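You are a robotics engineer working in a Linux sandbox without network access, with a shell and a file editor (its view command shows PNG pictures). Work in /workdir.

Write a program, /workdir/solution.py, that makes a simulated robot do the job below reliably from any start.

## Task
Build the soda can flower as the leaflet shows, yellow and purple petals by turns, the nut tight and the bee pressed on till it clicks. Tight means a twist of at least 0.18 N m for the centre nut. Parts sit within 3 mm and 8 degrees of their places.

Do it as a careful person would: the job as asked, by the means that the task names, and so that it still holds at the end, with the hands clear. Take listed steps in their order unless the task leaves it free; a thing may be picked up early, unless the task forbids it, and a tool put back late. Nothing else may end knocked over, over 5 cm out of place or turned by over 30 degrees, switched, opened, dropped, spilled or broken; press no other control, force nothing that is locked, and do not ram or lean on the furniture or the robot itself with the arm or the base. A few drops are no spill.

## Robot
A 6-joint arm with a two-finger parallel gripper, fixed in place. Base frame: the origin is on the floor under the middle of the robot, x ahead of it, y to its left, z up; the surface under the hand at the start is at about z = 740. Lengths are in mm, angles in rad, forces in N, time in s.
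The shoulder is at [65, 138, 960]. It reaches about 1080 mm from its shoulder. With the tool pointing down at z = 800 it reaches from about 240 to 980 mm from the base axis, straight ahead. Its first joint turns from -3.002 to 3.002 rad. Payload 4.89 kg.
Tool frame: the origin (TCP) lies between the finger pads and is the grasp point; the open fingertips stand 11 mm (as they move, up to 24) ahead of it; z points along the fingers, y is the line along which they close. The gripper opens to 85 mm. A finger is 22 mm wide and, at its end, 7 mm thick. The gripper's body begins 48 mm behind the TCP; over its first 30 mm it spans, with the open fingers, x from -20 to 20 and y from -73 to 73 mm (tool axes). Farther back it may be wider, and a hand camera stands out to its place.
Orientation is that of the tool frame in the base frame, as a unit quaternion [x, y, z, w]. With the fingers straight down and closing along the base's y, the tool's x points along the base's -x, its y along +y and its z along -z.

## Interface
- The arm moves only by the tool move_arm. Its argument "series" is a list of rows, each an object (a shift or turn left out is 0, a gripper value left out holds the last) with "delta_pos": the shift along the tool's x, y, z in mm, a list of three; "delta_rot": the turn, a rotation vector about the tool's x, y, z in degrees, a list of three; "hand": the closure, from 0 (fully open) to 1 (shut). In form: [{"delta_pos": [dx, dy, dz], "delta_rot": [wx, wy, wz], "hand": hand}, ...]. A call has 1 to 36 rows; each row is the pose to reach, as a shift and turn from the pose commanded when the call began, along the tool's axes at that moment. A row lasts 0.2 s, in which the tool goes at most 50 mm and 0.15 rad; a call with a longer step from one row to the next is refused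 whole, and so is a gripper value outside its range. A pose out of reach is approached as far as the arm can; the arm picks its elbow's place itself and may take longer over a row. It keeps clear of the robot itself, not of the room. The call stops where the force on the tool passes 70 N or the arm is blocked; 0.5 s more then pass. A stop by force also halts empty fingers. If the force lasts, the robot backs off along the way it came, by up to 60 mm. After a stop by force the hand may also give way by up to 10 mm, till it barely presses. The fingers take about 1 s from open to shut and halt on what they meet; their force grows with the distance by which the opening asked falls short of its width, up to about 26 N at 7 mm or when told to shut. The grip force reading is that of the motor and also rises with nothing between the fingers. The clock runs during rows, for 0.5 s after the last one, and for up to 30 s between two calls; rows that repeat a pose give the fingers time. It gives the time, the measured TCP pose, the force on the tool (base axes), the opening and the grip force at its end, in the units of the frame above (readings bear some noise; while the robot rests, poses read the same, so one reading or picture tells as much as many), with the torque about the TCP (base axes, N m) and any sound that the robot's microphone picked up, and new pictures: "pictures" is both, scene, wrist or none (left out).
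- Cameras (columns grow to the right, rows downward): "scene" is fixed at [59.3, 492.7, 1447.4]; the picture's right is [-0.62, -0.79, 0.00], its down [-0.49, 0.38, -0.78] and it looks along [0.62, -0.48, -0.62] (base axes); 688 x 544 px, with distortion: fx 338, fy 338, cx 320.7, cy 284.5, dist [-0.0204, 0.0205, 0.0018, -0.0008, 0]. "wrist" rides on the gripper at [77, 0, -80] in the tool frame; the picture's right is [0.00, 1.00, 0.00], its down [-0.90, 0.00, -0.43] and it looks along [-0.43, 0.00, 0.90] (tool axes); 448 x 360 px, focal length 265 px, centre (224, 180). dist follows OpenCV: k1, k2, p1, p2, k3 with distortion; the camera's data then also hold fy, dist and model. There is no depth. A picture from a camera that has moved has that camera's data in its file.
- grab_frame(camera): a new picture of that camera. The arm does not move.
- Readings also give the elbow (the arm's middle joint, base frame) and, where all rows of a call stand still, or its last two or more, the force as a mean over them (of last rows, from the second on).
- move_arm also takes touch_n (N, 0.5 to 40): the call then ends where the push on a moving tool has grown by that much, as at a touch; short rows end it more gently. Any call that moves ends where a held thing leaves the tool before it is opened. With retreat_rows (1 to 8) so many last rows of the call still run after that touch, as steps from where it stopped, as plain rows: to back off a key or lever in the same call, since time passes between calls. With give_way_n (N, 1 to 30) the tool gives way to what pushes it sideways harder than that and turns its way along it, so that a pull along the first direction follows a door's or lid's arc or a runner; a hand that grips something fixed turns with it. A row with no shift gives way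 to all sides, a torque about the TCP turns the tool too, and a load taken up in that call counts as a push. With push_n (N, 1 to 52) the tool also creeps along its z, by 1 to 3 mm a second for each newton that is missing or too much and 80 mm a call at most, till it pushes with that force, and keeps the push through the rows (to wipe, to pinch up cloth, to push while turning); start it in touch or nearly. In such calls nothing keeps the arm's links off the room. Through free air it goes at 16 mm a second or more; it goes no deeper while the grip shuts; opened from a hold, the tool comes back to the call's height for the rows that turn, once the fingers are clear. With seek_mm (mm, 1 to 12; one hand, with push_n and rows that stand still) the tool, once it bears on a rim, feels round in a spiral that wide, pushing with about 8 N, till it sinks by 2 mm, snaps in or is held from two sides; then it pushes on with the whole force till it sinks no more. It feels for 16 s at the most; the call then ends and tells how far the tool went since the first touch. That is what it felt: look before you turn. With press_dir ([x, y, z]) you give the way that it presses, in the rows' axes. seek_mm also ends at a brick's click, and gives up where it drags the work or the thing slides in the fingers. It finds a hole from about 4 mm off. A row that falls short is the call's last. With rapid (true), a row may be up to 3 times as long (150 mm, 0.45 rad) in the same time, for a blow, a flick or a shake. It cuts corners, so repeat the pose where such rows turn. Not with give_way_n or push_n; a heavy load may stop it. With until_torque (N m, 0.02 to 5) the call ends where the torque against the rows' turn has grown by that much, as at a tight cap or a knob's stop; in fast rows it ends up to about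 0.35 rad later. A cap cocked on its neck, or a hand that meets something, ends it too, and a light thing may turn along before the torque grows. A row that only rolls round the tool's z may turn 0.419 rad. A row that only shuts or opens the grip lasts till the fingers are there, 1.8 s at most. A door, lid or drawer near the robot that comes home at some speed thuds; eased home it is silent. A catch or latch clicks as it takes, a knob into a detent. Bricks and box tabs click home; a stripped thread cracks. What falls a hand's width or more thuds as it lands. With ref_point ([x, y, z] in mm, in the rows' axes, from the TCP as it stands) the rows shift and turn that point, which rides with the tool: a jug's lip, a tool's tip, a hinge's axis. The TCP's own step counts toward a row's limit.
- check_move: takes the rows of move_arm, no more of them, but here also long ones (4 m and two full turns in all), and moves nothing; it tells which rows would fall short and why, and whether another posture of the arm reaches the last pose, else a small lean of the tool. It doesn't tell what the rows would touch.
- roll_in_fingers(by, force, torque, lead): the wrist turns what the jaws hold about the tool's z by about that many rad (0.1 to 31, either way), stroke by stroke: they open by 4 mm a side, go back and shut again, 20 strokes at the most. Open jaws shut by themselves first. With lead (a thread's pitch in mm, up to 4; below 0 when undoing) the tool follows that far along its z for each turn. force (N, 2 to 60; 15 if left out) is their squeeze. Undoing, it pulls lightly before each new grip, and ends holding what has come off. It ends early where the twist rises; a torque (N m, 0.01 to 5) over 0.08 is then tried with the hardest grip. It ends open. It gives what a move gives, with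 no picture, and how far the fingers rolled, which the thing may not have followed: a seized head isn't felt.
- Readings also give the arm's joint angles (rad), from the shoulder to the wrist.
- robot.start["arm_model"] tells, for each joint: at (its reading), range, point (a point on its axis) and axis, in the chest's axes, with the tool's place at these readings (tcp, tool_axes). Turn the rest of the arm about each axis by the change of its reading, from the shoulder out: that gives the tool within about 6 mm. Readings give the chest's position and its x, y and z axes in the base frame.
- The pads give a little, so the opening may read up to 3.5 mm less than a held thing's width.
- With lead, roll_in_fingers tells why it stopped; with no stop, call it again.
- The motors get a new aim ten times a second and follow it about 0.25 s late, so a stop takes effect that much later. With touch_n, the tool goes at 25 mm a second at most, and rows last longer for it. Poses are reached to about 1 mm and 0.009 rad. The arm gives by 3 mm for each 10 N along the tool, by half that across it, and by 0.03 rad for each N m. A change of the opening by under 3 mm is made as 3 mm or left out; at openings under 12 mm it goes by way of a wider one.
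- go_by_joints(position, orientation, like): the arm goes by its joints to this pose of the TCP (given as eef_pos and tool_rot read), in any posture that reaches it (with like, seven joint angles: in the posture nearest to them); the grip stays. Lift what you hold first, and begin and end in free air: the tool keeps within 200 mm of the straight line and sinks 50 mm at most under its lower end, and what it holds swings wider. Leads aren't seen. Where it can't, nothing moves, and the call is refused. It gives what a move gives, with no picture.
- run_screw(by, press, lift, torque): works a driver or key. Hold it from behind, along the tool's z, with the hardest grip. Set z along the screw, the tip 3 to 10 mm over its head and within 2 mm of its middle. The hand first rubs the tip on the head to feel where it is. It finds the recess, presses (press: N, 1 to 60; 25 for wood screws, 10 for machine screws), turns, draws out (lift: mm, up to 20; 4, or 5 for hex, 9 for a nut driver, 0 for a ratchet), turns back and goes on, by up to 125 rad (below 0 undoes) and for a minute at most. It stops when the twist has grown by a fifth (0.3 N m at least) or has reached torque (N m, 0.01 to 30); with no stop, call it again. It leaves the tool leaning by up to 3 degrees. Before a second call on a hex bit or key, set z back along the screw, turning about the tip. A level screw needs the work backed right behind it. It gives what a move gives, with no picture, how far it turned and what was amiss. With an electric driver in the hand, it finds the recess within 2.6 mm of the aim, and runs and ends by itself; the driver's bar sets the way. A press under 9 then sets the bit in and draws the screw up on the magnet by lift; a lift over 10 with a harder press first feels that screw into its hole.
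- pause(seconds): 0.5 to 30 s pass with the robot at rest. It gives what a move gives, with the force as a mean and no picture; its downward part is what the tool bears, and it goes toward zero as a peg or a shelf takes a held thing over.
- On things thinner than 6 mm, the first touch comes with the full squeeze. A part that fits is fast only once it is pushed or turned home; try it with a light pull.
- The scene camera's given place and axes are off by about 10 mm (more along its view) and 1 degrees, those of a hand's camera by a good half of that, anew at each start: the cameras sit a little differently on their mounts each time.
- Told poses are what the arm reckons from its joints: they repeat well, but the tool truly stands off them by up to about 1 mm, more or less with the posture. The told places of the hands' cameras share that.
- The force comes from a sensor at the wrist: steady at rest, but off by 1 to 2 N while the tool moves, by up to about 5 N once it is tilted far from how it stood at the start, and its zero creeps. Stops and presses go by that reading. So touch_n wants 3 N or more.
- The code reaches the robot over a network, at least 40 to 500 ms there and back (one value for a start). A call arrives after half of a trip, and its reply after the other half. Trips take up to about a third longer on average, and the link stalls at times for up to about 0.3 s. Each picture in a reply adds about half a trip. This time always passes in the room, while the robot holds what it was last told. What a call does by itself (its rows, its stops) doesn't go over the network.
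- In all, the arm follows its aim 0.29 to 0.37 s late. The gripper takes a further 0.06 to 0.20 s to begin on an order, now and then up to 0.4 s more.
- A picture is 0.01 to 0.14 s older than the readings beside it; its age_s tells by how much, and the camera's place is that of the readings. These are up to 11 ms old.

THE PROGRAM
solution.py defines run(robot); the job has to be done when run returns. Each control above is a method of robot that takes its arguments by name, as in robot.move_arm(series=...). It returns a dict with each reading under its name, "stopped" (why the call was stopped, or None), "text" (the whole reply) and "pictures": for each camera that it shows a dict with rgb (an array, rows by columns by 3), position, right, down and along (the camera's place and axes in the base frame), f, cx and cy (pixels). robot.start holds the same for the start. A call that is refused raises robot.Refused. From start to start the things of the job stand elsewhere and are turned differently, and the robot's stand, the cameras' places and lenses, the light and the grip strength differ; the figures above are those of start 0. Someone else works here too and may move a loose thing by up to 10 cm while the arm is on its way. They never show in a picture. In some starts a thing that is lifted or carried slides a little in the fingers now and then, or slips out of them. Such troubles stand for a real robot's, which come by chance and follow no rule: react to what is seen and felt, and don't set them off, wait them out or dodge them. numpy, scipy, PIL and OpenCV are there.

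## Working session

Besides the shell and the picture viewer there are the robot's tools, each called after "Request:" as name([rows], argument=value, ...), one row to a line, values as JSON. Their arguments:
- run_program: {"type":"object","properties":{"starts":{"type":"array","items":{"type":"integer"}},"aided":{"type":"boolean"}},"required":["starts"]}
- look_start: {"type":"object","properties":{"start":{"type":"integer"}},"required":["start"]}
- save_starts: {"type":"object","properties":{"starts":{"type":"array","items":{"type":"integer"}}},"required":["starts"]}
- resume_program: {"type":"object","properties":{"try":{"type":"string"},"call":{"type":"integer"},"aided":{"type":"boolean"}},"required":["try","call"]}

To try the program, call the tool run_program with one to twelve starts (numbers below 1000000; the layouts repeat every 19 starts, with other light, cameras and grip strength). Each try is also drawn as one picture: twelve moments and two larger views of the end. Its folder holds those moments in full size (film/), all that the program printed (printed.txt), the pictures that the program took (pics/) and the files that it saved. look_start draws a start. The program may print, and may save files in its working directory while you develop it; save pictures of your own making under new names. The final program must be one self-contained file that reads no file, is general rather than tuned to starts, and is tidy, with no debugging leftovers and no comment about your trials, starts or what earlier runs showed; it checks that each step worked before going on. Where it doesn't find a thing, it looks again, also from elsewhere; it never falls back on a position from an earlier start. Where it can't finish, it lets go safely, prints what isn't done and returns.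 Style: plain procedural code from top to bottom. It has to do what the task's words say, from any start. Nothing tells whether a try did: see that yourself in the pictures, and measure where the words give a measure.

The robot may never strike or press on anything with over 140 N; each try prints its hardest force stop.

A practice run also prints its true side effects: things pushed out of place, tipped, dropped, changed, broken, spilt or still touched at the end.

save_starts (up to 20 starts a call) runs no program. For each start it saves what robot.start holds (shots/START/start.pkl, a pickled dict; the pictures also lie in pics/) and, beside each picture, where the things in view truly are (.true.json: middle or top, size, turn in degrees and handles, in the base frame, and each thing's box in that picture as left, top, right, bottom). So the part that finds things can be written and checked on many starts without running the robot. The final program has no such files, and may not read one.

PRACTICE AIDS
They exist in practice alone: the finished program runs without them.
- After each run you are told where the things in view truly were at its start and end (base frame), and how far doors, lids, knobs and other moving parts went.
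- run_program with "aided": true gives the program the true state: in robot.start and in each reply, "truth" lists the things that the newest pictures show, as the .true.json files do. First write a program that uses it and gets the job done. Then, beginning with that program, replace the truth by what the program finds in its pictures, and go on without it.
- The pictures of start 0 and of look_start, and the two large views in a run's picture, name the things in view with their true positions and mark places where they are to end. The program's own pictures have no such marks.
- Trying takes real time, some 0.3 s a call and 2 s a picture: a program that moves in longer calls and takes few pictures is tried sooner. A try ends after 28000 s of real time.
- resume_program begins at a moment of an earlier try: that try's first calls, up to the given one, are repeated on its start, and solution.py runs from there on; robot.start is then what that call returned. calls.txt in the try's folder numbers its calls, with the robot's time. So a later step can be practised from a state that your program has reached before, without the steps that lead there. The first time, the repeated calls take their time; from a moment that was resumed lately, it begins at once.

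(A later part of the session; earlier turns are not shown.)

```bash
cd /workdir && cat src/30_vision.py src/40_parts.py
```

```text
# ---------------------------------------------------------------- pictures

# Colours as (log red/green, log blue/green, log green), each relative to the table top.
PALETTE = {
    "table": [(0.0, 0.0, 0.1), (0.0, -0.01, -0.35), (0.01, -0.01, -0.8)],
    "white": [(0.11, 0.11, 0.3)],
    "grey": [(0.125, 0.08, -0.15), (0.12, 0.08, -0.5)],
    "wood": [(0.25, -0.17, 0.15), (0.17, -0.06, 0.25), (0.31, -0.33, -0.3), (0.2, -0.42, -0.45)],
    "yellow": [(0.2, -1.2, -0.1), (0.13, -0.62, 0.25)],
    "green": [(-0.62, -0.46, -0.2), (-0.4, -0.25, -0.9), (-0.3, -0.27, 0.0)],
    "purple": [(0.45, 0.65, -0.85), (0.3, 0.42, 0.0)],
    "brown": [(0.35, 0.0, -0.85), (0.25, 0.05, -0.7), (0.26, -0.05, -1.2)],
    "clay": [(0.62, -0.3, -0.2)],
    "black": [(0.12, 0.08, -1.55)],
}
FLAGS = {name: 1 << index for index, name in enumerate([*PALETTE, "dark", "hidden"])}
HIDDEN = FLAGS["hidden"]


def log_colours(rgb):
    red, green, blue = cv2.split(np.log(rgb.astype(np.float32) + 12))
    return cv2.merge([red - green, blue - green, green])


def table_tint(pictures):
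    """The commonest greenish tint in the pictures."""
    tints = np.concatenate([log_colours(rgb[:220:4, ::4]).reshape(-1, 3)[:, :2] for rgb in pictures])
    tint = np.median(tints[(tints[:, 0] < 0) & (tints[:, 1] < 0.05)], 0)
    return np.median(tints[np.linalg.norm(tints - tint, axis=1) < 0.06], 0)


def colour_labels(rgb):
    """Flags each pixel with its nearest colour, and as dark where it is darker than all round it."""
    colours = log_colours(cv2.GaussianBlur(rgb, (0, 0), 0.6))
    colours[..., :2] -= state.tint
    table = np.hypot(colours[..., 0], colours[..., 1]) < 0.06
    colours[..., 2] -= np.percentile(colours[table, 2], 60) if table.sum() > 500 else np.log(170)
    scale = np.float32([1.0, 0.6, 0.25])
    samples = np.float32([sample for name in PALETTE for sample in PALETTE[name]]) * scale
    owner = np.uint16([FLAGS[name] for name in PALETTE for _ in PALETTE[name]])
    nearness = (colours * scale).reshape(-1, 3) @ samples.T - (samples ** 2).sum(1) / 2
    light = cv2.GaussianBlur(rgb.max(2), (0, 0), 0.6)
    dark = light < 0.68 * cv2.morphologyEx(light, cv2.MORPH_CLOSE, disc(13))
    return owner[nearness.argmax(1)].reshape(rgb.shape[:2]) | np.uint16(FLAGS["dark"]) * dark


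def take_view(reply):
    """The wrist picture of a reply, with its colour labels and the pose of tool and camera."""
    picture = reply["pictures"]["wrist"]
    told = np.column_stack([picture["right"], picture["down"], picture["along"]])
    view = SimpleNamespace(p=np.array(reply["eef_pos"], float), R=Rotation.from_matrix(told @ CAMERA_AXES.T).as_matrix(),
                           gap=reply["finger_gap"], f=picture["f"], middle=np.array([picture["cx"], picture["cy"]]),
                           smooth=cv2.GaussianBlur(picture["rgb"].astype(np.float32), (0, 0), 0.7),
                           labels=colour_labels(picture["rgb"]))
    place_camera(view, state.mount)
    half, tip = view.gap / 2, fingertip(view.gap)
    for side in (-1, 1):
        corners = [(x, side * y, z) for x in (-12, 12) for y, z in
                   [(half - 0.7, tip + 1), (half + 8.5, tip + 1), (half + 20, tip - 50), (half - 0.7, tip - 50)]]
        pixels = np.round(project(view, view.p + np.array(corners) @ view.R.T)).astype(np.int32)
        cv2.fillConvexPoly(view.labels, cv2.convexHull(pixels), HIDDEN)
    view.labels[[0, -1]] = view.labels[:, [0, -1]] = HIDDEN
    return view


def place_camera(view, mount):
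    """Sets the view's camera by the mount's error: a shift and a turn in the camera's own axes."""
    axes = view.R @ CAMERA_AXES
    view.eye = view.p + view.R @ CAMERA_AT + axes @ mount[:3]
    view.axes = axes @ turn(mount[3:])


def in_hand(view):
    """The view in the tool's frame, for measuring what the fingers hold."""
    return SimpleNamespace(**{**vars(view), "eye": (view.eye - view.p) @ view.R, "axes": view.R.T @ view.axes})


def without_wood(view):
    """The view with the colour of wood taken out, so that light and shade on wood make no edges."""
    wooden = among(view.labels, "wood")
    wood = unit(np.median(view.smooth[wooden], 0)) if wooden.any() else np.zeros(3)
    return SimpleNamespace(**{**vars(view), "smooth": np.float32(view.smooth - (view.smooth @ wood)[..., None] * wood)})


def project(view, points):
    local = (points - view.eye) @ view.axes
    return view.middle + view.f * local[..., :2] / np.maximum(local[..., 2:], 1.0)


def on_level(view, pixels, z):
    """Where the lines of sight through these pixels meet the height z."""
    rays = np.insert((pixels - view.middle) / view.f, 2, 1.0, axis=-1) @ view.axes.T
    return view.eye + rays * (z - view.eye[2]) / np.minimum(rays[..., 2:], -0.05)


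def labels_at(view, points):
    pixels = (project(view, points) + 0.5).astype(np.int32)
    rows, columns = view.labels.shape
    return view.labels[pixels[..., 1].clip(0, rows - 1), pixels[..., 0].clip(0, columns - 1)]


def among(labels, names):
    return labels & sum(FLAGS[name] for name in names.split()) > 0


def disc(radius):
    return cv2.getStructuringElement(cv2.MORPH_ELLIPSE, (2 * radius + 1, 2 * radius + 1))


def blobs(view, names, z, least, most):
    """Middles of the patches of these colours that cover so many square mm at the height z."""
    mask = cv2.morphologyEx(among(view.labels, names).astype(np.uint8), cv2.MORPH_OPEN, np.ones((2, 2), np.uint8))
    found = []
    for contour in cv2.findContours(mask, cv2.RETR_LIST, cv2.CHAIN_APPROX_SIMPLE)[0]:
        if len(contour) > 2 and cv2.contourArea(contour, oriented=True) < 0:
            rim = on_level(view, cv2.convexHull(contour)[:, 0].astype(float), z)
            moments = cv2.moments(rim[:, :2].astype(np.float32))
            if least < moments["m00"] < most:
                found.append([moments["m10"] / moments["m00"], moments["m01"] / moments["m00"], z])
    return found


# ---------------------------------------------------------------- fitting shapes to pictures

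def colour_match(marks, positions, rotations, views):
    """For each pose, how well every group of marked points shows its colours: 0 to 1."""
    score = np.ones(len(positions))
    for points, names in marks:
        world = points @ rotations.transpose(0, 2, 1) + positions[:, None]
        labels = np.concatenate([labels_at(view, world) for view in views], 1)
        seen = np.maximum((labels != HIDDEN).sum(1), 0.5 * len(points))
        score *= 0.03 + 0.97 * among(labels, names).sum(1) / seen
    return score ** (1 / len(marks))


def pose_match(marks, pose, views):
    return colour_match(marks, pose[0][None], pose[1][None], views)[0]


def search_pose(marks, guesses, views, spread, frame=np.eye(3), tries=160):
    """Random search round the best guess; spread holds three shifts and three turns in the frame's axes."""
    positions, rotations = np.array([g[0] for g in guesses]), np.array([g[1] for g in guesses])
    best = colour_match(marks, positions, rotations, views).argmax()
    p, R = positions[best], rotations[best]
    random = np.random.default_rng(0)
    for share in (1.0, 0.7, 0.45, 0.3, 0.18):
        steps = random.normal(size=(tries, 6)) * spread * share
        steps[0] = 0
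        steps = (steps.reshape(-1, 3) @ frame.T).reshape(-1, 6)
        scores = colour_match(marks, p + steps[:, :3], turn(steps[:, 3:]) @ R, views)
        step = steps[scores >= max(np.sort(scores)[-8], scores.max() - 0.04)].mean(0)
        p, R = p + step[:3], turn(step[3:]) @ R
    return pose_match(marks, (p, R), views), (p, R)


def edges_near(view, points, tangents, reach):
    """The strongest edge within reach pixels across each point: its pixel, normal and weight."""
    pixels = project(view, points)
    normals = unit(project(view, points + 0.1 * tangents) - pixels)[:, ::-1] * [-1, 1]
    steps = np.arange(-reach - 1, reach + 1.01, 0.25)
    grid = (pixels[:, None] + normals[:, None] * steps[:, None]).astype(np.float32)
    profile = cv2.remap(view.smooth, grid[..., 0], grid[..., 1], cv2.INTER_CUBIC)
    slope, steps = np.linalg.norm(profile[:, 8:] - profile[:, :-8], axis=2), steps[4:-4]
    peak = (slope * np.exp(-(steps / reach) ** 2 / 2)).argmax(1)
    strength = slope[np.arange(len(peak)), peak]
    crest = (abs(steps - steps[peak][:, None]) <= 1) * np.maximum(slope - 0.6 * strength[:, None], 0) + 1e-9
    offset = (crest * steps).sum(1) / crest.sum(1)
    weight = np.clip((strength - 8) / 35, 0, 1) * (abs(steps[peak]) < reach)
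    return pixels + normals * offset[:, None], normals, weight


def visible_outline(outline, pose, view):
    """Points and tangents of the outline, in the base frame, that the fingers leave in view."""
    p, R = pose
    points, tangents = outline(R.T @ (view.eye - p))
    points, tangents = points @ R.T + p, tangents @ R.T
    seen = labels_at(view, points) != HIDDEN
    return points[seen], tangents[seen]


def fit_pose(outline, guess, views, spread, frame=np.eye(3), reaches=(4, 3, 2, 1.5)):
    """Fits the outline to the edges in the views; gives the share of it that lies on an edge, and the pose."""
    prior = np.kron(np.eye(2), frame) * spread
    x, pose, share = np.zeros(6), guess, 0.0
    for reach in reaches:
        rows, errors, weights = [], [], []
        for view in views:
            points, tangents = visible_outline(outline, pose, view)
            if len(points):
                pixels, normals, weight = edges_near(view, points, tangents, reach)
                here = project(view, points)
                pull = np.stack([((project(view, points + 0.01 * e) - here) * normals).sum(1) * 100 for e in np.eye(3)], 1)
                rows.append(np.hstack([pull, np.radians(np.cross(points - pose[0], pull))]) @ prior)
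                errors.append(((pixels - here) * normals).sum(1))
                weights.append(weight)
        if sum(map(len, rows)) < 12:
            return 0.0, guess
        rows, weights = np.vstack(rows), np.concatenate(weights)
        targets = np.concatenate(errors) + rows @ x
        for scale in (reach / 2, reach / 3, reach / 4, reach / 4):
            trust = weights / (1 + ((targets - rows @ x) / scale) ** 2)
            x = np.linalg.solve(rows.T * trust @ rows + np.eye(6), rows.T @ (trust * targets))
        step = prior @ x
        pose = guess[0] + step[:3], turn(step[3:]) @ guess[1]
        share = np.mean((abs(targets - rows @ x) < 0.9) & (weights > 0.15))
    return share, pose


# ---------------------------------------------------------------- shapes of the parts
# A ring part's origin is the middle of its underside. A petal's origin is the foot of its
# knob, with z up the knob and x towards the blade.

TABLE_Z, STEM_TOP, HUB_THICK, SLOT_RADIUS, DOME_HOLE = 740.0, 934.0, 14.0, 44.0, 13.0
KNOB_RADIUS, KNOB_HEIGHT = 6.27, 16.45
TAB = np.array([4.77, 2.4, -11.7])
TAB_END = TAB * UP
SLOT = np.array([5.3, 2.75])
STEM_OVER_HUB = 40.8
TAB_AIM = np.array([0.35, 0.0, 1.3])

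# Blades as stations along x, with the half width and the height of the edge there.
PETAL_BLADE = ([7, 14, 22, 30, 38, 46, 54, 60, 65, 68], [5.1, 7.7, 11.6, 14.5, 16.05, 15.7, 13.2, 9.5, 5.3, 2.2],
               [3.1, 5.85, 8.45, 11.05, 13.2, 14.9, 15.85, 16.3, 16.5, 16.5])
LEAF_BLADE = ([14, 22, 30, 38, 46, 54, 60, 65], [6.5, 9.9, 12.6, 14.0, 13.6, 10.7, 7.4, 3.3],
              [4.4, 6.7, 8.8, 10.8, 12.8, 13.3, 13.6, 13.4])
SEPAL_BLADE = [13, 18, 23, 28, 33], [5.3, 6.6, 7.2, 6.9, 5.1], [3.8, 4.7, 5.7, 6.5, 6.8]


def ring(radius, z, count=12, first=0.0):
    return radius * spoke(first + np.arange(count) * 360 / count) + z * UP


def arms(radii, z, count):
    return np.vstack([ring(radius, z, count) for radius in radii])


def arc(radius, z, angles):
    return radius * spoke(angles) + z * UP, spoke(angles + 90)


def circle(radius, z, count=28):
    return arc(radius, z, np.arange(count) * 360 / count)


def flanks(radius, heights, eye):
    """The two sides of an upright cylinder as the eye sees them."""
    aside = np.degrees(np.arccos(min(1.0, radius / np.hypot(eye[0], eye[1]))))
    points = np.array([radius * spoke(heading(eye) + s * aside) + z * UP for s in (-1, 1) for z in heights])
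    return points, np.tile(UP, (len(points), 1))


def joined(*curves):
    return np.vstack([c[0] for c in curves]), np.vstack([c[1] for c in curves])


def blade(xs, across, margin=0.0, form=PETAL_BLADE):
    """Points on a blade; across runs from -1 to 1."""
    stations, halves, heights = form
    return np.array([[x, a * (np.interp(x, stations, halves) + margin), np.interp(x, stations, heights)]
                     for x in xs for a in across])


def knob_outline(eye):
    far_top = arc(KNOB_RADIUS, KNOB_HEIGHT, heading(-eye) + np.linspace(-70, 70, 11))
    near_foot = arc(KNOB_RADIUS, 0.0, heading(eye) + np.linspace(-60, 60, 7))
    return joined(far_top, near_foot, flanks(KNOB_RADIUS, np.linspace(3, 15, 7), eye))


def tab_outline(eye):
    """The edges that bound the tab as the eye sees it, as far as the knob leaves them in sight."""
    points, tangents = [], []
    for axis, along in enumerate(np.eye(3)[[1, 0]]):
        for side in (-1, 1):
            face, facing = side * TAB * np.eye(3)[axis], side * eye[axis] > TAB[axis]
            if facing != (eye[2] < TAB[2]):
                points += [face + TAB_END + s * along * TAB for s in np.linspace(-0.55, 0.55, 7)]
                tangents += [along] * 7
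            for end in (-1, 1):
                if facing and end * eye @ along < TAB @ along:
                    points += [face + end * along * TAB + z * UP for z in np.linspace(-10.5, -5, 6)]
                    tangents += [UP] * 6
    points, tangents = np.reshape(points, (-1, 3)), np.reshape(tangents, (-1, 3))
    passing = points - (eye - points) * points[:, 2:] / np.maximum(eye[2] - points[:, 2:], 1e-6)
    seen = np.hypot(passing[:, 0], passing[:, 1]) > KNOB_RADIUS + 0.8
    return points[seen], tangents[seen]


def blade_edges(xs, form=PETAL_BLADE):
    behind, points, ahead = (blade(xs + step, (-1, 1), 0.0, form) for step in (-2, 0, 2))
    return points, unit(ahead - behind)


def collar_outline(form, count, height):
    """The top of a collar and the edges of the blades round it."""
    points, tangents = blade_edges(np.arange(form[0][0], form[0][-1], 4.0), form)
    blades = [(points @ attitude(yaw).T, tangents @ attitude(yaw).T) for yaw in np.arange(count) * 360 / count]
    return joined(*blades, circle(9, height), circle(4.4, height - 1, 16))


def petal_outline(eye):
    return joined(blade_edges(np.linspace(10, 64, 19)), knob_outline(eye))


def held_petal_outline(eye):
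    """What shows of a petal between the fingers: the tab, the knob's rims and the blade."""
    far_top = arc(KNOB_RADIUS, KNOB_HEIGHT, heading(-eye) + np.linspace(-60, 60, 9))
    near_foot = arc(KNOB_RADIUS, 0.0, heading(eye) + np.linspace(-50, 50, 7))
    return joined(tab_outline(eye), far_top, near_foot, blade_edges(np.linspace(28, 66, 11)))


def slot_outline(index):
    out, along = spoke(36 * index), spoke(36 * index + 90)
    points = [(SLOT_RADIUS + r) * out + s * SLOT[1] * along for r in (-3, -1, 1, 3) for s in (-1, 1)]
    points += [(SLOT_RADIUS + r * SLOT[0]) * out + s * along for r in (-1, 1) for s in (-0.8, 0.8)]
    return np.array(points) + (HUB_THICK - 0.9) * UP, np.array([out] * 8 + [along] * 4)


def hub_outline(eye, free=range(10)):
    points, tangents = circle(54.65, HUB_THICK, 20)
    return joined((points - 4 * tangents, tangents), (points + 4 * tangents, tangents), *map(slot_outline, free))


def slot_window(index, eye):
    """The edges of the patch in which the eye sees through a slot."""
    middle, axes = SLOT_RADIUS * spoke(36 * index), attitude(36 * index)
    eye = (eye - middle) @ axes
    sides = [(x, s * SLOT[1], 0) for x in np.arange(-4.5, 4.6, 0.5) for s in (-1, 1)]
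    ends = [(s * SLOT[0], y, 0) for y in (-1.5, -0.5, 0.5, 1.5) for s in (-1, 1)]
    along = np.array([(1.0, 0, 0)] * len(sides) + [(0, 1.0, 0)] * len(ends))
    edges = []
    for z, other in ((HUB_THICK - 1, 0), (0, HUB_THICK - 1)):
        rim = np.array(sides + ends) + z * UP
        passing = rim + (eye - rim) * (other - z) / (eye[2] - z)
        seen = (abs(passing[:, :2]) < SLOT - 0.8 * along[:, :2]).all(1)
        edges.append((rim[seen] @ axes.T + middle, along[seen] @ axes.T))
    return joined(*edges)


def raised_hub_outline(eye, free):
    """The hub against what lies below it: its rim and the windows of its free slots."""
    points, tangents = circle(54.65, HUB_THICK, 20)
    return joined(*[(points + s * tangents, tangents) for s in (-6.5, -4, 4, 6.5)], *[slot_window(index, eye) for index in free])


def wing_points(grow, count):
    a = np.radians(np.arange(count) * 360 / count)
    return np.vstack([np.column_stack([-1.0 + grow * 7.0 * np.cos(a), side * (12.2 + grow * 10.8 * np.sin(a)),
                                       27.4 + 0 * a]) for side in (-1, 1)])


def bee_outline(eye):
    points = wing_points(1.0, 20)
    tangents = np.vstack([np.roll(wing, 1, 0) - np.roll(wing, -1, 0) for wing in np.split(points, 2)])
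    return points, unit(tangents)


def tube_outline(eye):
    """A spacer seen from any side: its flanks, the end that faces the eye and the rim of the other end."""
    near, far = (16.0, 0.0) if eye[2] > 8 else (0.0, 16.0)
    return joined(flanks(8.5, np.linspace(2, 14, 6), eye), circle(4.4, near, 12), arc(8.5, near, heading(-eye) + np.linspace(-70, 70, 9)),
                  arc(8.5, far, heading(eye) + np.linspace(-70, 70, 9)))


def stand_outline(eye):
    return joined(circle(66.0, 54.0, 48), circle(57.0, 53.0, 32))


def stem_outline(eye):
    top = STEM_TOP - TABLE_Z
    return joined(flanks(4.0, top - np.arange(2, 11, 2), eye), arc(4.0, top - 0.8, heading(-eye) + np.linspace(-80, 80, 13)))


KNOB_MARKS = np.vstack([ring(3.5, z, 4) for z in (4, 9, 14)])
ANY_BUT = {name: " ".join(other for other in PALETTE if other != name) for name in PALETTE}


def slot_match(hub, views):
    """How well the views show a slot's mouth or a knob at each of the hub's ten places."""
    mouth = np.array([(x, y, -0.5) for x in (-3, 0, 3) for y in (-1.5, 1.5)])
    seats = SLOT_RADIUS * spoke(36 * np.arange(10)) + HUB_THICK * UP
    poses = hub[0] + seats @ hub[1].T, np.array([hub[1] @ attitude(36 * index) for index in range(10)])
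    return np.maximum(colour_match([(mouth, ANY_BUT["wood"] + " dark")], *poses, views),
                      colour_match([(KNOB_MARKS, "brown black")], *poses, views)).mean()


def petal_marks(colour):
    return [(KNOB_MARKS, "brown black"),
            (blade((14, 20, 27, 34, 41, 48, 54), (-0.7, -0.25, 0.25, 0.7)), colour + " white"),
            (blade((16, 24, 32, 40, 48, 56, 63), (-1, 1), 3.5), ANY_BUT[colour].replace("white", ""))]


def shape(**facts):
    """What is known of a kind of part.

    marks: groups of points with the colours that they show. outline: its edges, for an eye.
    sure: the least score that counts as a match.
    seeds: colours, height and area of the patch that gives it away; middle: that patch's middle.
    rests: pitch, roll and height of the middle as it may lie; play: how far it may be off that.
    period: the turn after which it looks the same. bulk: spheres (x, y, z, radius) that cover it.
    width, opening, tips: how it is gripped. downs: penalty, pitch and roll for setting it down.
    """
    usual = dict(sure=0.55, middle=0 * UP, rests=[(0, 0, 0)], play=0.0, downs=[(0, 0, 0)], hull=np.zeros((1, 3)))
    return SimpleNamespace(**{**usual, **facts})


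SHAPES = {
    "spacer": shape(
        marks=[(ring(7, 16), "wood yellow"), (ring(1.2, 15, 4), "dark"), (ring(19, 8), "table")],
        outline=lambda eye: joined(circle(8.5, 16), circle(4.4, 15, 16)), seeds=[("wood yellow", 9, 120, 700)],
        period=0, width=16.5, opening=34, tips=5, bulk=[(0, 0, 8, 11)]),
    "leaves": shape(
        marks=[(np.array([(s * x, y, 7) for s in (-1, 1) for x in (30, 40, 50) for y in (-6, 0, 6)]), "green white"),
               (ring(1.2, 11, 4), "dark"),
               (np.array([(x, s * y, 7) for s in (-1, 1) for x, y in ((-45, 21), (-18, 16), (0, 19), (18, 16), (45, 21))]), "table")],
        outline=lambda eye: collar_outline(LEAF_BLADE, 2, 12), seeds=[("green white", 8, 1500, 4200)],
        period=180, width=17.9, opening=34, tips=4, bulk=[(x, 0, 6, 14) for x in range(-56, 57, 16)]),
    "calyx": shape(
        marks=[(arms((17, 23, 29), 9, 5), "green white"), (ring(1.2, 15, 4), "dark"),
               (np.vstack([ring(30, 9, 5, 36), ring(48, 9, 10)]), "table")],
        outline=lambda eye: collar_outline(SEPAL_BLADE, 5, 16), seeds=[("green white", 9, 1500, 4800)],
        period=72, width=17.7, opening=30, tips=9, bulk=[(*point, 13) for point in arms((10, 28), 6, 5)]),
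    "hub": shape(
        marks=[(np.vstack([ring(28, 14), ring(46, 14, 10, 18)]), "wood yellow white"),
               (arms((42, 44, 46), 13.5, 10), "dark"), (ring(66, 7, 16), ANY_BUT["wood"])],
        outline=hub_outline, seeds=[("wood white", 12, 7500, 13000)],
        period=36, width=26, opening=42, tips=16, bulk=[(*point, 7) for point in arms((24, 37, 48), 7, 20)] + [(0, 0, 13, 14)]),
    "dome": shape(
        marks=[(arms((9, 17), 14, 8), "white grey"), (ring(1.2, 13.6, 4), "dark"), (ring(35, 8, 16), "table")],
        outline=lambda eye: joined(circle(4.4, 13.6), circle(21.5, 16)), seeds=[("white grey", 12, 1100, 3200)],
        period=0, width=52, opening=68, tips=3, bulk=[(*point, 13) for point in ring(15, 8, 6)]),
    "nut": shape(
        marks=[(ring(10, 14), "brown"), (ring(1.2, 13.5, 4), "dark"), (ring(23, 8, 16), "table")],
        outline=lambda eye: joined(circle(13.7, 14, 36), circle(4.2, 14, 16)), seeds=[("brown black", 9, 450, 1300)],
        period=0, width=27.5, opening=44, tips=6.5, bulk=[(0, 0, 7, 15)]),
    "bee": shape(
        marks=[(wing_points(0.55, 8), "white grey"), (ring(1.8, 21, 5) + [11.6, 0, 0], "dark"),
               (ring(1.8, 21, 5) + [-9.5, 0, 0], "yellow wood"), (ring(34, 20, 16), "table")],
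        outline=bee_outline, seeds=[("white yellow", 26, 120, 1300)],
        period=360, width=47.6, opening=66, tips=12, bulk=[(0, y, 22, 12) for y in (-13, 0, 13)] + [(0, 0, 8, 10)]),
    "stand": shape(
        marks=[(ring(62, 54, 24), "clay brown"), (arms((25, 45), 52, 8), "grey")],
        outline=stand_outline, seeds=[("clay", 50, 11000, 20000)], period=0,
        bulk=[(*point, 14) for z, rim in ((14, 44), (40, 52)) for point in arms((25, rim), z, 20)] + [(0, 0, z, 5) for z in range(60, 191, 10)]),
}
PETAL = dict(period=360, width=12.7, bulk=[(0, 0, 9, 8), (0, 0, -6, 6)] + [(*point, 6) for point in blade(range(16, 68, 10), (-0.6, 0.6))],
             hull=np.vstack([blade(PETAL_BLADE[0], (-1, 1)), ring(KNOB_RADIUS, 0), ring(KNOB_RADIUS, KNOB_HEIGHT),
                             [TAB * (x, y, 1) for x in (-1, 1) for y in (-1, 1)]]))
for colour in ("yellow", "purple"):
    SHAPES[colour] = shape(
        **PETAL, marks=petal_marks(colour), outline=petal_outline, seeds=[(colour, 22, 250, 2200)], middle=np.array([38, 0, 12]),
        rests=[(3, 0, 31), (4, 0, 22), (22, 0, 10), (42, 0, -2)], play=1.0, opening=18.5, tips=8.5, downs=[(0, 22, 0)])

# Tumbled parts are gripped from a side that is to come up. turns: that side, and how far along it
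# the fingers begin. leans: how the tool may lean to it. tips: height of the fingers' lowest corner.
SHAPES["petal on its side"] = shape(
    **PETAL, outline=lambda eye: joined(petal_outline(eye), tab_outline(eye)),
    marks=[(KNOB_MARKS, "brown black"), (np.array([(x, 0, z) for x in (-2.5, 2.5) for z in (-9, -6, -3)]), "wood"),
           (np.array([(-13, 0, -10), (-13, 0, -4), (-13, 0, 13), (-13, 0, 19), (13, 0, 19), (0, 0, 26)]), "table"),
           (np.array([(x, 0, z) for x in (-9, 9) for z in (-10, -6)] + [(0, 0, -17)]), ANY_BUT["wood"]),
           (blade((22, 32, 42, 52), (-0.6, 0, 0.6)), "yellow purple white dark")],
    seeds=[("wood", 8, 40, 330), ("brown", 8, 80, 400)], middle=2 * UP, rests=[(-13.6, roll, 6.3) for roll in (-90, 90)], play=0.3,
    sure=0.35, opening=19, turns=[(UP, 9.5)], leans=(5, 2, 8), tips=-5.2,
    downs=[(3 * abs(roll), 20 - abs(roll) / 2, roll) for roll in (-13, -9, -5, 5, 9, 13)] + [(200, -13.6, roll) for roll in (-90, 90)])
SHAPES["overturned petal"] = shape(
    **{**PETAL, "width": 9.6}, outline=lambda eye: joined(blade_edges(np.linspace(14, 64, 18)), tab_outline(eye)),
    marks=[(blade((16, 24, 32, 40, 48, 56), (-0.6, 0, 0.6)), "white grey wood"), (ring(1.5, -9, 4), "wood white"),
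           (ring(5.5, 9, 8), "brown black wood"), (blade((20, 30, 40, 50, 60, 72), (-1, 1), 4.5), "table")],
    seeds=[("white grey", 5, 700, 2200)], middle=np.array([38, 0, 12]), rests=[(0, 180, 4.5)], play=0.3,
    opening=17, turns=[(spoke(90), -5), (spoke(-90), -5)], leans=(20, 12, 28), tips=-2,
    downs=[(abs(roll) - 90, -13.6, roll) for roll in (-115, -105, -95, 95, 105, 115)])
SHAPES["spacer on its side"] = shape(
    marks=[(np.vstack([ring(5, z, 4, 45) for z in (2.5, 13.5)]), "wood yellow"), (ring(0.8, 0, 3), "dark wood"),
           (np.array([(x, 0, z) for x in (-15, 15) for z in (-5, 8, 21)] + [(0, 0, -9), (0, 0, 25)]), "table")],
    outline=tube_outline, seeds=[("wood yellow", 9, 120, 700)], middle=8 * UP, rests=[(0, 90, 8.5)], period=180,
    sure=0.62, width=16.5, opening=30, turns=[(UP, 0.5), (-UP, -15.5)], leans=(30, 22, 38), tips=-6.7, bulk=[(0, 0, 8, 11)],
    downs=[(0, 0, 0), (0, 0, 180), (200, 0, 90)], hull=np.vstack([ring(8.5, 0), ring(8.5, 16)]))
```

```bash
cd /workdir && cat src/50_survey.py src/80_run.py src/x_dev.py
```

```text
# ---------------------------------------------------------------- finding the parts

CELL = 6.0
GRID = np.stack(np.meshgrid(np.arange(180, 1230, CELL), np.arange(-860, 600, CELL), [TABLE_Z], indexing="ij"), -1)[:, :, 0]
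NEEDED = {"stand": 1, "hub": 1, "spacer": 3, "leaves": 2, "calyx": 1, "dome": 1, "nut": 1, "bee": 1, "yellow": 5, "purple": 5}
PETALS = ("yellow", "purple")
TUMBLED = {"petal on its side": PETALS, "overturned petal": PETALS, "spacer on its side": ("spacer",)}


def cell_of(point):
    index = np.round((np.asarray(point)[:2] - GRID[0, 0, :2]) / CELL).astype(int)
    return tuple(np.clip(index, 0, np.array(GRID.shape[:2]) - 1))


def morph(mask, operation, radius):
    return cv2.morphologyEx(mask.astype(np.uint8), operation, disc(round(radius / CELL))) > 0


def map_table(views):
    """Maps where the table is, where it is bare, and where wood, paper or something big stands on it."""
    labels = np.array([labels_at(view, GRID) for view in views])
    seen = np.maximum((labels != HIDDEN).sum(0), 1)
    bare = morph(among(labels, "table").sum(0) > 0.2 * seen, cv2.MORPH_OPEN, 6)
    _, patches, stats, _ = cv2.connectedComponentsWithStats(bare.astype(np.uint8))
    bare = patches == 1 + stats[1:, cv2.CC_STAT_AREA].argmax()
    corners = cv2.boxPoints(cv2.minAreaRect(cv2.findNonZero(bare.astype(np.uint8))))
    top = cv2.fillConvexPoly(np.zeros(bare.shape, np.uint8), np.round(corners).astype(np.int32), 1) > 0
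    covered = top & ~morph(bare, cv2.MORPH_OPEN, 12)
    big = morph(morph(covered, cv2.MORPH_OPEN, 80), cv2.MORPH_DILATE, 36) & covered
    wood = sum(among(labels_at(view, GRID + 19 * UP), "wood") for view in views) > 0.55 * seen
    state.table = SimpleNamespace(top=top, bare=bare, big=big, wood=wood, white=among(labels, "white grey").sum(0) > 0.5 * seen)


def views_of(point, views, count):
    """The nearest views that show the point and what is round it."""
    showing = [view for view in views if np.mean(labels_at(view, point + ring(25, 0, 6)) != HIDDEN) > 0.8]
    return sorted(showing, key=lambda view: np.linalg.norm(view.eye - point))[:count]


def seeds_for(kind, views):
    """Places on the table where patches of the part's colours lie."""
    near_table = morph(state.table.bare, cv2.MORPH_DILATE, 72) & ~state.table.big
    seeds = []
    for names, height, least, most in SHAPES[kind].seeds:
        points = np.array([point for view in views for point in blobs(view, names, TABLE_Z + height, least, most)
                           if near_table[cell_of(point)] and angle_between(view.eye - point, UP) < 58])
        while len(points):
            near = np.linalg.norm(points[:, None] - points, axis=2) < 8 + np.sqrt(least) / 6
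            group = near[near.sum(1).argmax()]
            seeds.append(points[group].mean(0))
            points = points[~group]
    return seeds


def middle_of(kind, pose):
    return pose[0] + pose[1] @ SHAPES[kind].middle


def spread_of(kind, shift, twist):
    """How far a loose part may be off a guess: three shifts and three turns."""
    shape = SHAPES[kind]
    return [shift, shift, 0.2 + 0.7 * shift * shape.play, twist * shape.play, twist * shape.play, twist if shape.period else 0]


def search_part(kind, seed, views):
    """The best match for a part near the seed, from the colours alone."""
    shape = SHAPES[kind]
    turns = [(attitude(yaw, pitch, roll), z) for pitch, roll, z in shape.rests
             for yaw in np.arange(0, shape.period or 1, 3 if kind == "hub" else 12)]
    guesses = [(level(seed, TABLE_Z + z) + shift - R @ shape.middle, R)
               for R, z in turns for shift in [0 * UP, *ring(4.5, 0, 6), *ring(9, 0, 10)]]
    return search_pose(shape.marks, guesses, views, spread_of(kind, 2.8, 5))


def measure_part(kind, pose, views):
    """Fits a loose part to the views; gives how sure the fit is, and the pose."""
    shape, fits = SHAPES[kind], []
    for yaw in (0, -12, 12, -24, 24) if kind in TUMBLED else (0,):
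        share, fitted = fit_pose(shape.outline, (pose[0], attitude(yaw) @ pose[1]), views, spread_of(kind, 4, 5.5), reaches=(3, 2, 1.5))
        fits.append((pose_match(shape.marks, fitted, views) ** 2 * (0.5 + 0.5 * share), fitted))
    return max(fits, key=lambda fit: fit[0])


def find_parts(kind, views, least, count=4):
    """All parts of a kind that the views show, the surest first; each is fitted to so many views."""
    found = []
    for seed in seeds_for(kind, views):
        near = views_of(seed, views, count)
        score, pose = search_part(kind, seed, near) if near else (0, None)
        if score ** 2 > least:
            score, pose = measure_part(kind, pose, near)
            found.append(SimpleNamespace(kind=kind, score=score, pose=pose))
    parts = []
    for part in sorted(found, key=lambda part: -part.score):
        if part.score > least and all(apart(middle_of(kind, part.pose), middle_of(kind, other.pose)) > 18 for other in parts):
            parts.append(part)
    return parts


# ---------------------------------------------------------------- calibration

def calibrate(views, hub):
    """Finds how the camera really sits on the hand from the hub's slots; gives the views that showed them, and the misfit."""
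    def hub_pose(x):
        return hub.pose[0] + [x[6], x[7], 0.0], turn([0, 0, x[8]]) @ hub.pose[1]

    points, tangents = hub_outline(UP)
    sightings = []
    for view in views:
        place_camera(view, state.mount)
        seeds = [hub.pose[0]] + [seed for seed in blobs(view, "wood white", TABLE_Z + 12, 6500, 15000) if apart(seed, hub.pose[0]) < 40]
        score, pose = max((search_part("hub", seed, [view]) for seed in seeds), key=lambda fit: fit[0])
        share, (p, R) = fit_pose(hub_outline, pose, [view], [5, 5, 15, 1, 1, 3], reaches=(4, 2.5, 2, 1.5))
        if score > 0.5 and share > 0.6:
            R = R @ turn([0, 0, -36 * round(heading(hub.pose[1].T @ R[:, 0]) / 36)])
            pixels, normals, weight = edges_near(view, points @ R.T + p, tangents @ R.T, 1.5)
            sightings.append((view, pixels, normals, weight * (labels_at(view, points @ R.T + p) != HIDDEN)))

    def misfit(x):
        p, R = hub_pose(x)
        errors = [x[:6] / [8, 8, 12, 0.7, 0.7, 0.7]]
        for view, pixels, normals, weight in sightings:
            place_camera(view, x[:6])
            errors.append(((project(view, points @ R.T + p) - pixels) * normals).sum(1) * weight)
        return np.concatenate(errors)

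    result = least_squares(misfit, np.r_[state.mount, 0, 0, 0], loss="soft_l1", f_scale=0.5)
    state.mount, hub.pose = result.x[:6], hub_pose(result.x)
    return [sighting[0] for sighting in sightings], np.median(abs(result.fun))


# ---------------------------------------------------------------- the job

def steps_left():
    """The names and kinds of the parts that the leaflet still asks for, in its order."""
    steps = [("hub" if kind == "hub" else kind + str(seat), kind) for kind, seat in STACK]
    steps += [(index, colour) for first, colour in enumerate(PETALS) for index in range(first, 10, 2)]
    steps += [(kind, kind) for kind in SEATS]
    return [step for step in steps if step[0] not in state.built]


def gets_covered(part):
    """Whether the finished flower would be in the way of taking this part."""
    if part.kind not in (*PETALS, *SEATS) or apart(part.pose[0], state.stand) > 230 or len(steps_left()) < 4:
        return False
    return choose_grip(part, None, whole_flower())[1] > min(choose_grip(part)[1], 150) + 14


def tidy_up():
    """Stands tumbled parts up, and moves parts that lie too near the stand."""
    while True:
        tumbled = sorted((part for part in state.loose if part.kind in TUMBLED), key=lambda part: choose_grip(part)[1])
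        part = tumbled[0] if tumbled else next(filter(gets_covered, state.loose), None)
        if part is None or not tumbled and state.shifts > 12:
            return
        shift_part(part)


def do_step(name, kind):
    """Builds in one part of this kind, or first lays it so that it can be."""
    parts = [part for part in state.loose if part.kind == kind]
    if not parts:
        raise Setback("no " + kind + " is in sight")
    places = places_for(kind)
    part = min(parts, key=lambda part: min(choose_grip(part, places)[1], 200) + 0.01 * apart(part.pose[0], state.stand))
    if choose_grip(part, places)[0] is None:
        shift_part(part)
        tidy_up()
        return
    pick_up(part, places)
    if kind in PETALS:
        set_petal(part)
    elif kind == "nut":
        screw_nut(part)
    elif kind == "bee":
        press_bee(part)
    else:
        stack_ring(part, name, SEATS["dome"] if kind == "dome" else STACK[len(state.built)][1])
    if "nut" in state.built:
        state.straight = straighten_petals()
    elif "hub" in state.built:
        find_flower()


def free_the_hand():
    """Sets down what is still in the hand."""
    if state.load and finger_gap() > 8:
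        rise()
        put_down()
    state.load = None


def look_afresh():
    """Finds the flower and all loose parts."""
    if state.axis is None:
        get_bearings()
        find_flower()
    else:
        views = look_round()
        find_flower()
        take_stock(views)
        complete_stock(views)


def build():
    """Does the leaflet's steps; after a setback it looks round and goes on from what it sees."""
    setbacks, lost = [], True
    while lost or steps_left():
        try:
            if lost:
                free_the_hand()
                look_afresh()
                tidy_up()
                lost = False
            else:
                do_step(*steps_left()[0])
        except Setback as setback:
            print("Setback:", setback)
            lost = True
            setbacks.append((len(state.built), str(setback)))
            if len(setbacks) > 20 or setbacks.count(setbacks[-1]) > 3:
                raise Stuck(setback)


def run(robot):
    state.robot, state.shoulder = robot, np.array(robot.start["chest position"]) + [60, 0, 0]
    state.mount, state.tint, state.axis, state.stand, state.obstacles = np.zeros(6), None, None, 0 * UP, cKDTree([0 * UP])
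    state.built, state.loose, state.load, state.failed = {}, [], None, []
    state.clicks, state.shifts, state.straight = 0, 0, False
    take_reply(robot.start)
    try:
        build()
        print("The flower is built." if state.straight else "Not done: a petal stands crooked in its slot.")
    except (Stuck, robot.Refused) as trouble:
        print("Stopped because", trouble)
        print("Not done:", ", ".join(kind for _, kind in steps_left()) or "the last check")
    try:
        free_the_hand()
    except (Stuck, Setback, robot.Refused) as trouble:
        print("On letting go:", trouble)
    rise()


# ---- development wrapper
import pickle as _pk, time as _tm, os as _os, copy as _cp, traceback as _tb
_L = SimpleNamespace(n=0, fit=0, f=None, truth={})
def _log(*a):
    if _L.f is None: _L.f = open('log.txt', 'w')
    print(*a, file=_L.f, flush=True)
def _r(v, d=1): return '(' + ' '.join(('%.' + str(d) + 'f') % x for x in np.ravel(v)) + ')'
def _ypr(R): return Rotation.from_matrix(R).as_euler('ZYX', degrees=True)
def _ps(pose): return _r(pose[0]) + _r(_ypr(pose[1]))
class _Robot:
    def __init__(s, r): s.r = r; s.start = r.start; s.Refused = r.Refused
    def __getattr__(s, name):
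        def call(**k):
            rep = getattr(s.r, name)(**k); _L.n += 1
            heard = [l for l in rep['text'].split('\n') if l.startswith('heard')]
            st = (rep['stopped'] or '')[:110]
            if st.startswith('the force on the tool changed'): st = 'TOUCH'
            R = Rotation.from_quat(rep['tool_rot']).as_matrix() @ TOOL_DOWN
            _log('    #%d %.0fs' % (_L.n, rep['time_s']), name[:4], 'T' if 'touch_n' in k else '', _r(rep['eef_pos']), _r(_ypr(R), 0), 'F', _r(rep['wrist_force']), 'g', rep['finger_gap'], 'PIC' if rep.get('pictures') else '', st, *heard)
            if rep.get('pictures'):
                q = dict(rep); q['pictures'] = {'wrist': dict(rep['pictures']['wrist'])}
                q['pictures']['wrist']['rgb'] = cv2.imencode('.png', q['pictures']['wrist']['rgb'])[1]
                q['mount'], q['tint'] = state.mount, state.tint
                _pk.dump(q, open('r%03d.pkl' % _L.n, 'wb'))
            _L.last = rep
            return rep
        return call
def _wrap(name, before=None, after=None):
    f = globals()[name]
    def g(*a, **k):
        if before: before(*a, **k)
        out = f(*a, **k)
        if after: after(out, *a, **k)
        return out
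    globals()[name] = g
def _tv(out, reply): out.n = _L.n if reply is _L.last else -1; out.truth = reply.get('truth', [])
_wrap('take_view', after=_tv)
def _near(views, p):
    T = [t for v in views for t in getattr(v, 'truth', [])]
    if not T: return ''
    t = min(T, key=lambda t: np.linalg.norm(np.array(t['centre']) - p))
    return 'truth %s %s yaw %s tilt %s' % (t['name'][:8], _r(t['centre']), t.get('yaw'), t.get('tilt')) if np.linalg.norm(np.array(t['centre']) - p) < 60 else ''
def _fp(out, outline, guess, views, *a, **k):
    _L.last_fit = out; _L.best = max(getattr(_L, 'best', 0), out[0])
    if getattr(_L, 'quiet', 0): return
    _pk.dump([(v.n, project(v, visible_outline(outline, out[1], v)[0])) for v in views], open('f%03d_%d.pkl' % (_L.n, _L.fit), 'wb')); _L.fit += 1
    _log('   fit%d' % (_L.fit - 1), 'share %.2f' % out[0], _ps(out[1]), 'moved', _r(out[1][0] - guess[0]), _r(Rotation.from_matrix(out[1][1] @ guess[1].T).as_rotvec(degrees=True)))
_wrap('fit_pose', after=_fp)
def _q(d):
    def f(*a, **k): _L.quiet = getattr(_L, 'quiet', 0) + d
    return f
for _n in ('find_parts', 'calibrate', 'track_hub', 'check_hold', 'tab_offset'): _wrap(_n, _q(1), _q(-1))
_wrap('calibrate', after=lambda out, *a: _log('  calib', len(out[0]), round(out[1], 2), _r(state.mount, 2)))
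_wrap('take_stock', after=lambda out, *a: _log('  stock', *['%s%s%.2f' % (p.kind[:3], _r(p.pose[0], 0), p.score) for p in state.loose]))
_wrap('recheck', after=lambda out, part, views: _log('  recheck %.2f' % part.score, _near(views, middle_of(part.kind, part.pose))))
_wrap('check_hold', lambda part, v: setattr(_L, 'best', 0) or part.clearness == 0.3 and _log('  held before', _ps((part.gripped[0], TOOL_DOWN @ part.gripped[1]))), lambda out, part, v: _log('  held after ', _ps((part.held[0], TOOL_DOWN @ part.held[1])), '%.2f %.2f' % (_L.best, part.clearness)))
_wrap('measure_part', after=lambda out, kind, pose, views: kind in TUMBLED and not getattr(_L, 'quiet', 0) and _log('  measure', kind, '%.2f' % out[0], _ps(out[1])))
_wrap('look_closer', after=lambda out, v: _log('  closer', *['%s%s%.2f' % (p.kind, _ps(p.pose), p.score) for p in state.loose if p.kind in TUMBLED], 'missing', list(filter(is_missing, SHAPES))))
_wrap('resting_place', after=lambda out, part: _log('  resting', out and _ps(out)))
_wrap('count_petals', after=lambda out, v: _log('  slots', ''.join(state.built[i][0][0] if i in state.built else '.' for i in range(10))))
_wrap('stem_top', after=lambda out, v: _log('  stem', _r(out - state.stand)))
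_wrap('track_flower', after=lambda out, views: _log('  track', out, _ps(hub_pose()) if 'hub' in state.built else _r(state.stand), _near(views, level(state.stand, 890 if 'hub' in state.built else 837))))
_wrap('tab_offset', after=lambda out, *a: _log('  tab', _r(out, 2), '%.2f' % _L.last_fit[0], _ps(_L.last_fit[1])))
_wrap('touch_stem', after=lambda out, *a: _log('  touched %.2f' % out, 'predicted %.2f' % (STEM_TOP - (state.aim[1] @ (state.load.held[0] + state.load.held[1] @ TAB_END))[2])))
_wrap('is_seated', _q(1), lambda out, name, v: (_q(-1)(), _log('  seated', name, out)))
_wrap('edge_share', _q(1), _q(-1))
_wrap('crooked_petals', _q(1), lambda out, v: (_q(-1)(), _log('  crooked', *map(_ps, out))))
_wrap('look_at', after=lambda out, m, *a: _log('  look_at', _r(m), out and state.loose[-1].kind + _ps(state.loose[-1].pose) + '%.2f' % state.loose[-1].score))
def _ck():
    _pk.dump({k: v for k, v in vars(state).items() if k not in ('robot', 'reply')}, open('ck%03d.pkl' % _L.n, 'wb'))
_wrap('do_step', lambda name, kind: (_log('STEP', name, kind, '#%d' % _L.n), _ck()))
_wrap('shift_part', lambda part: (_log('SHIFT', part.kind, _ps(part.pose), '#%d' % _L.n), _ck()))
_wrap('pick_up', lambda part, *a: _log(' pick', part.kind, _ps(part.pose)))
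for _n in ('look_closer', 'put_down', 'push_out', 'press_petal', 'look_afresh', 'tidy_up', 'find_flower', 'thread', 'set_petal', 'let_go'): _wrap(_n, lambda *a, _n=_n: _log(' ' + _n))
_print = print
def print(*a, **k):
    _print(*a, **k)
    if 'file' not in k: _log('PRINT', *a)
_run = run
def run(robot):
    try: _run(_Robot(robot))
    except Exception: _log(_tb.format_exc()); _print(_tb.format_exc()[-600:])
    _print('calls', _L.n, 'time', _L.last['time_s'])
```

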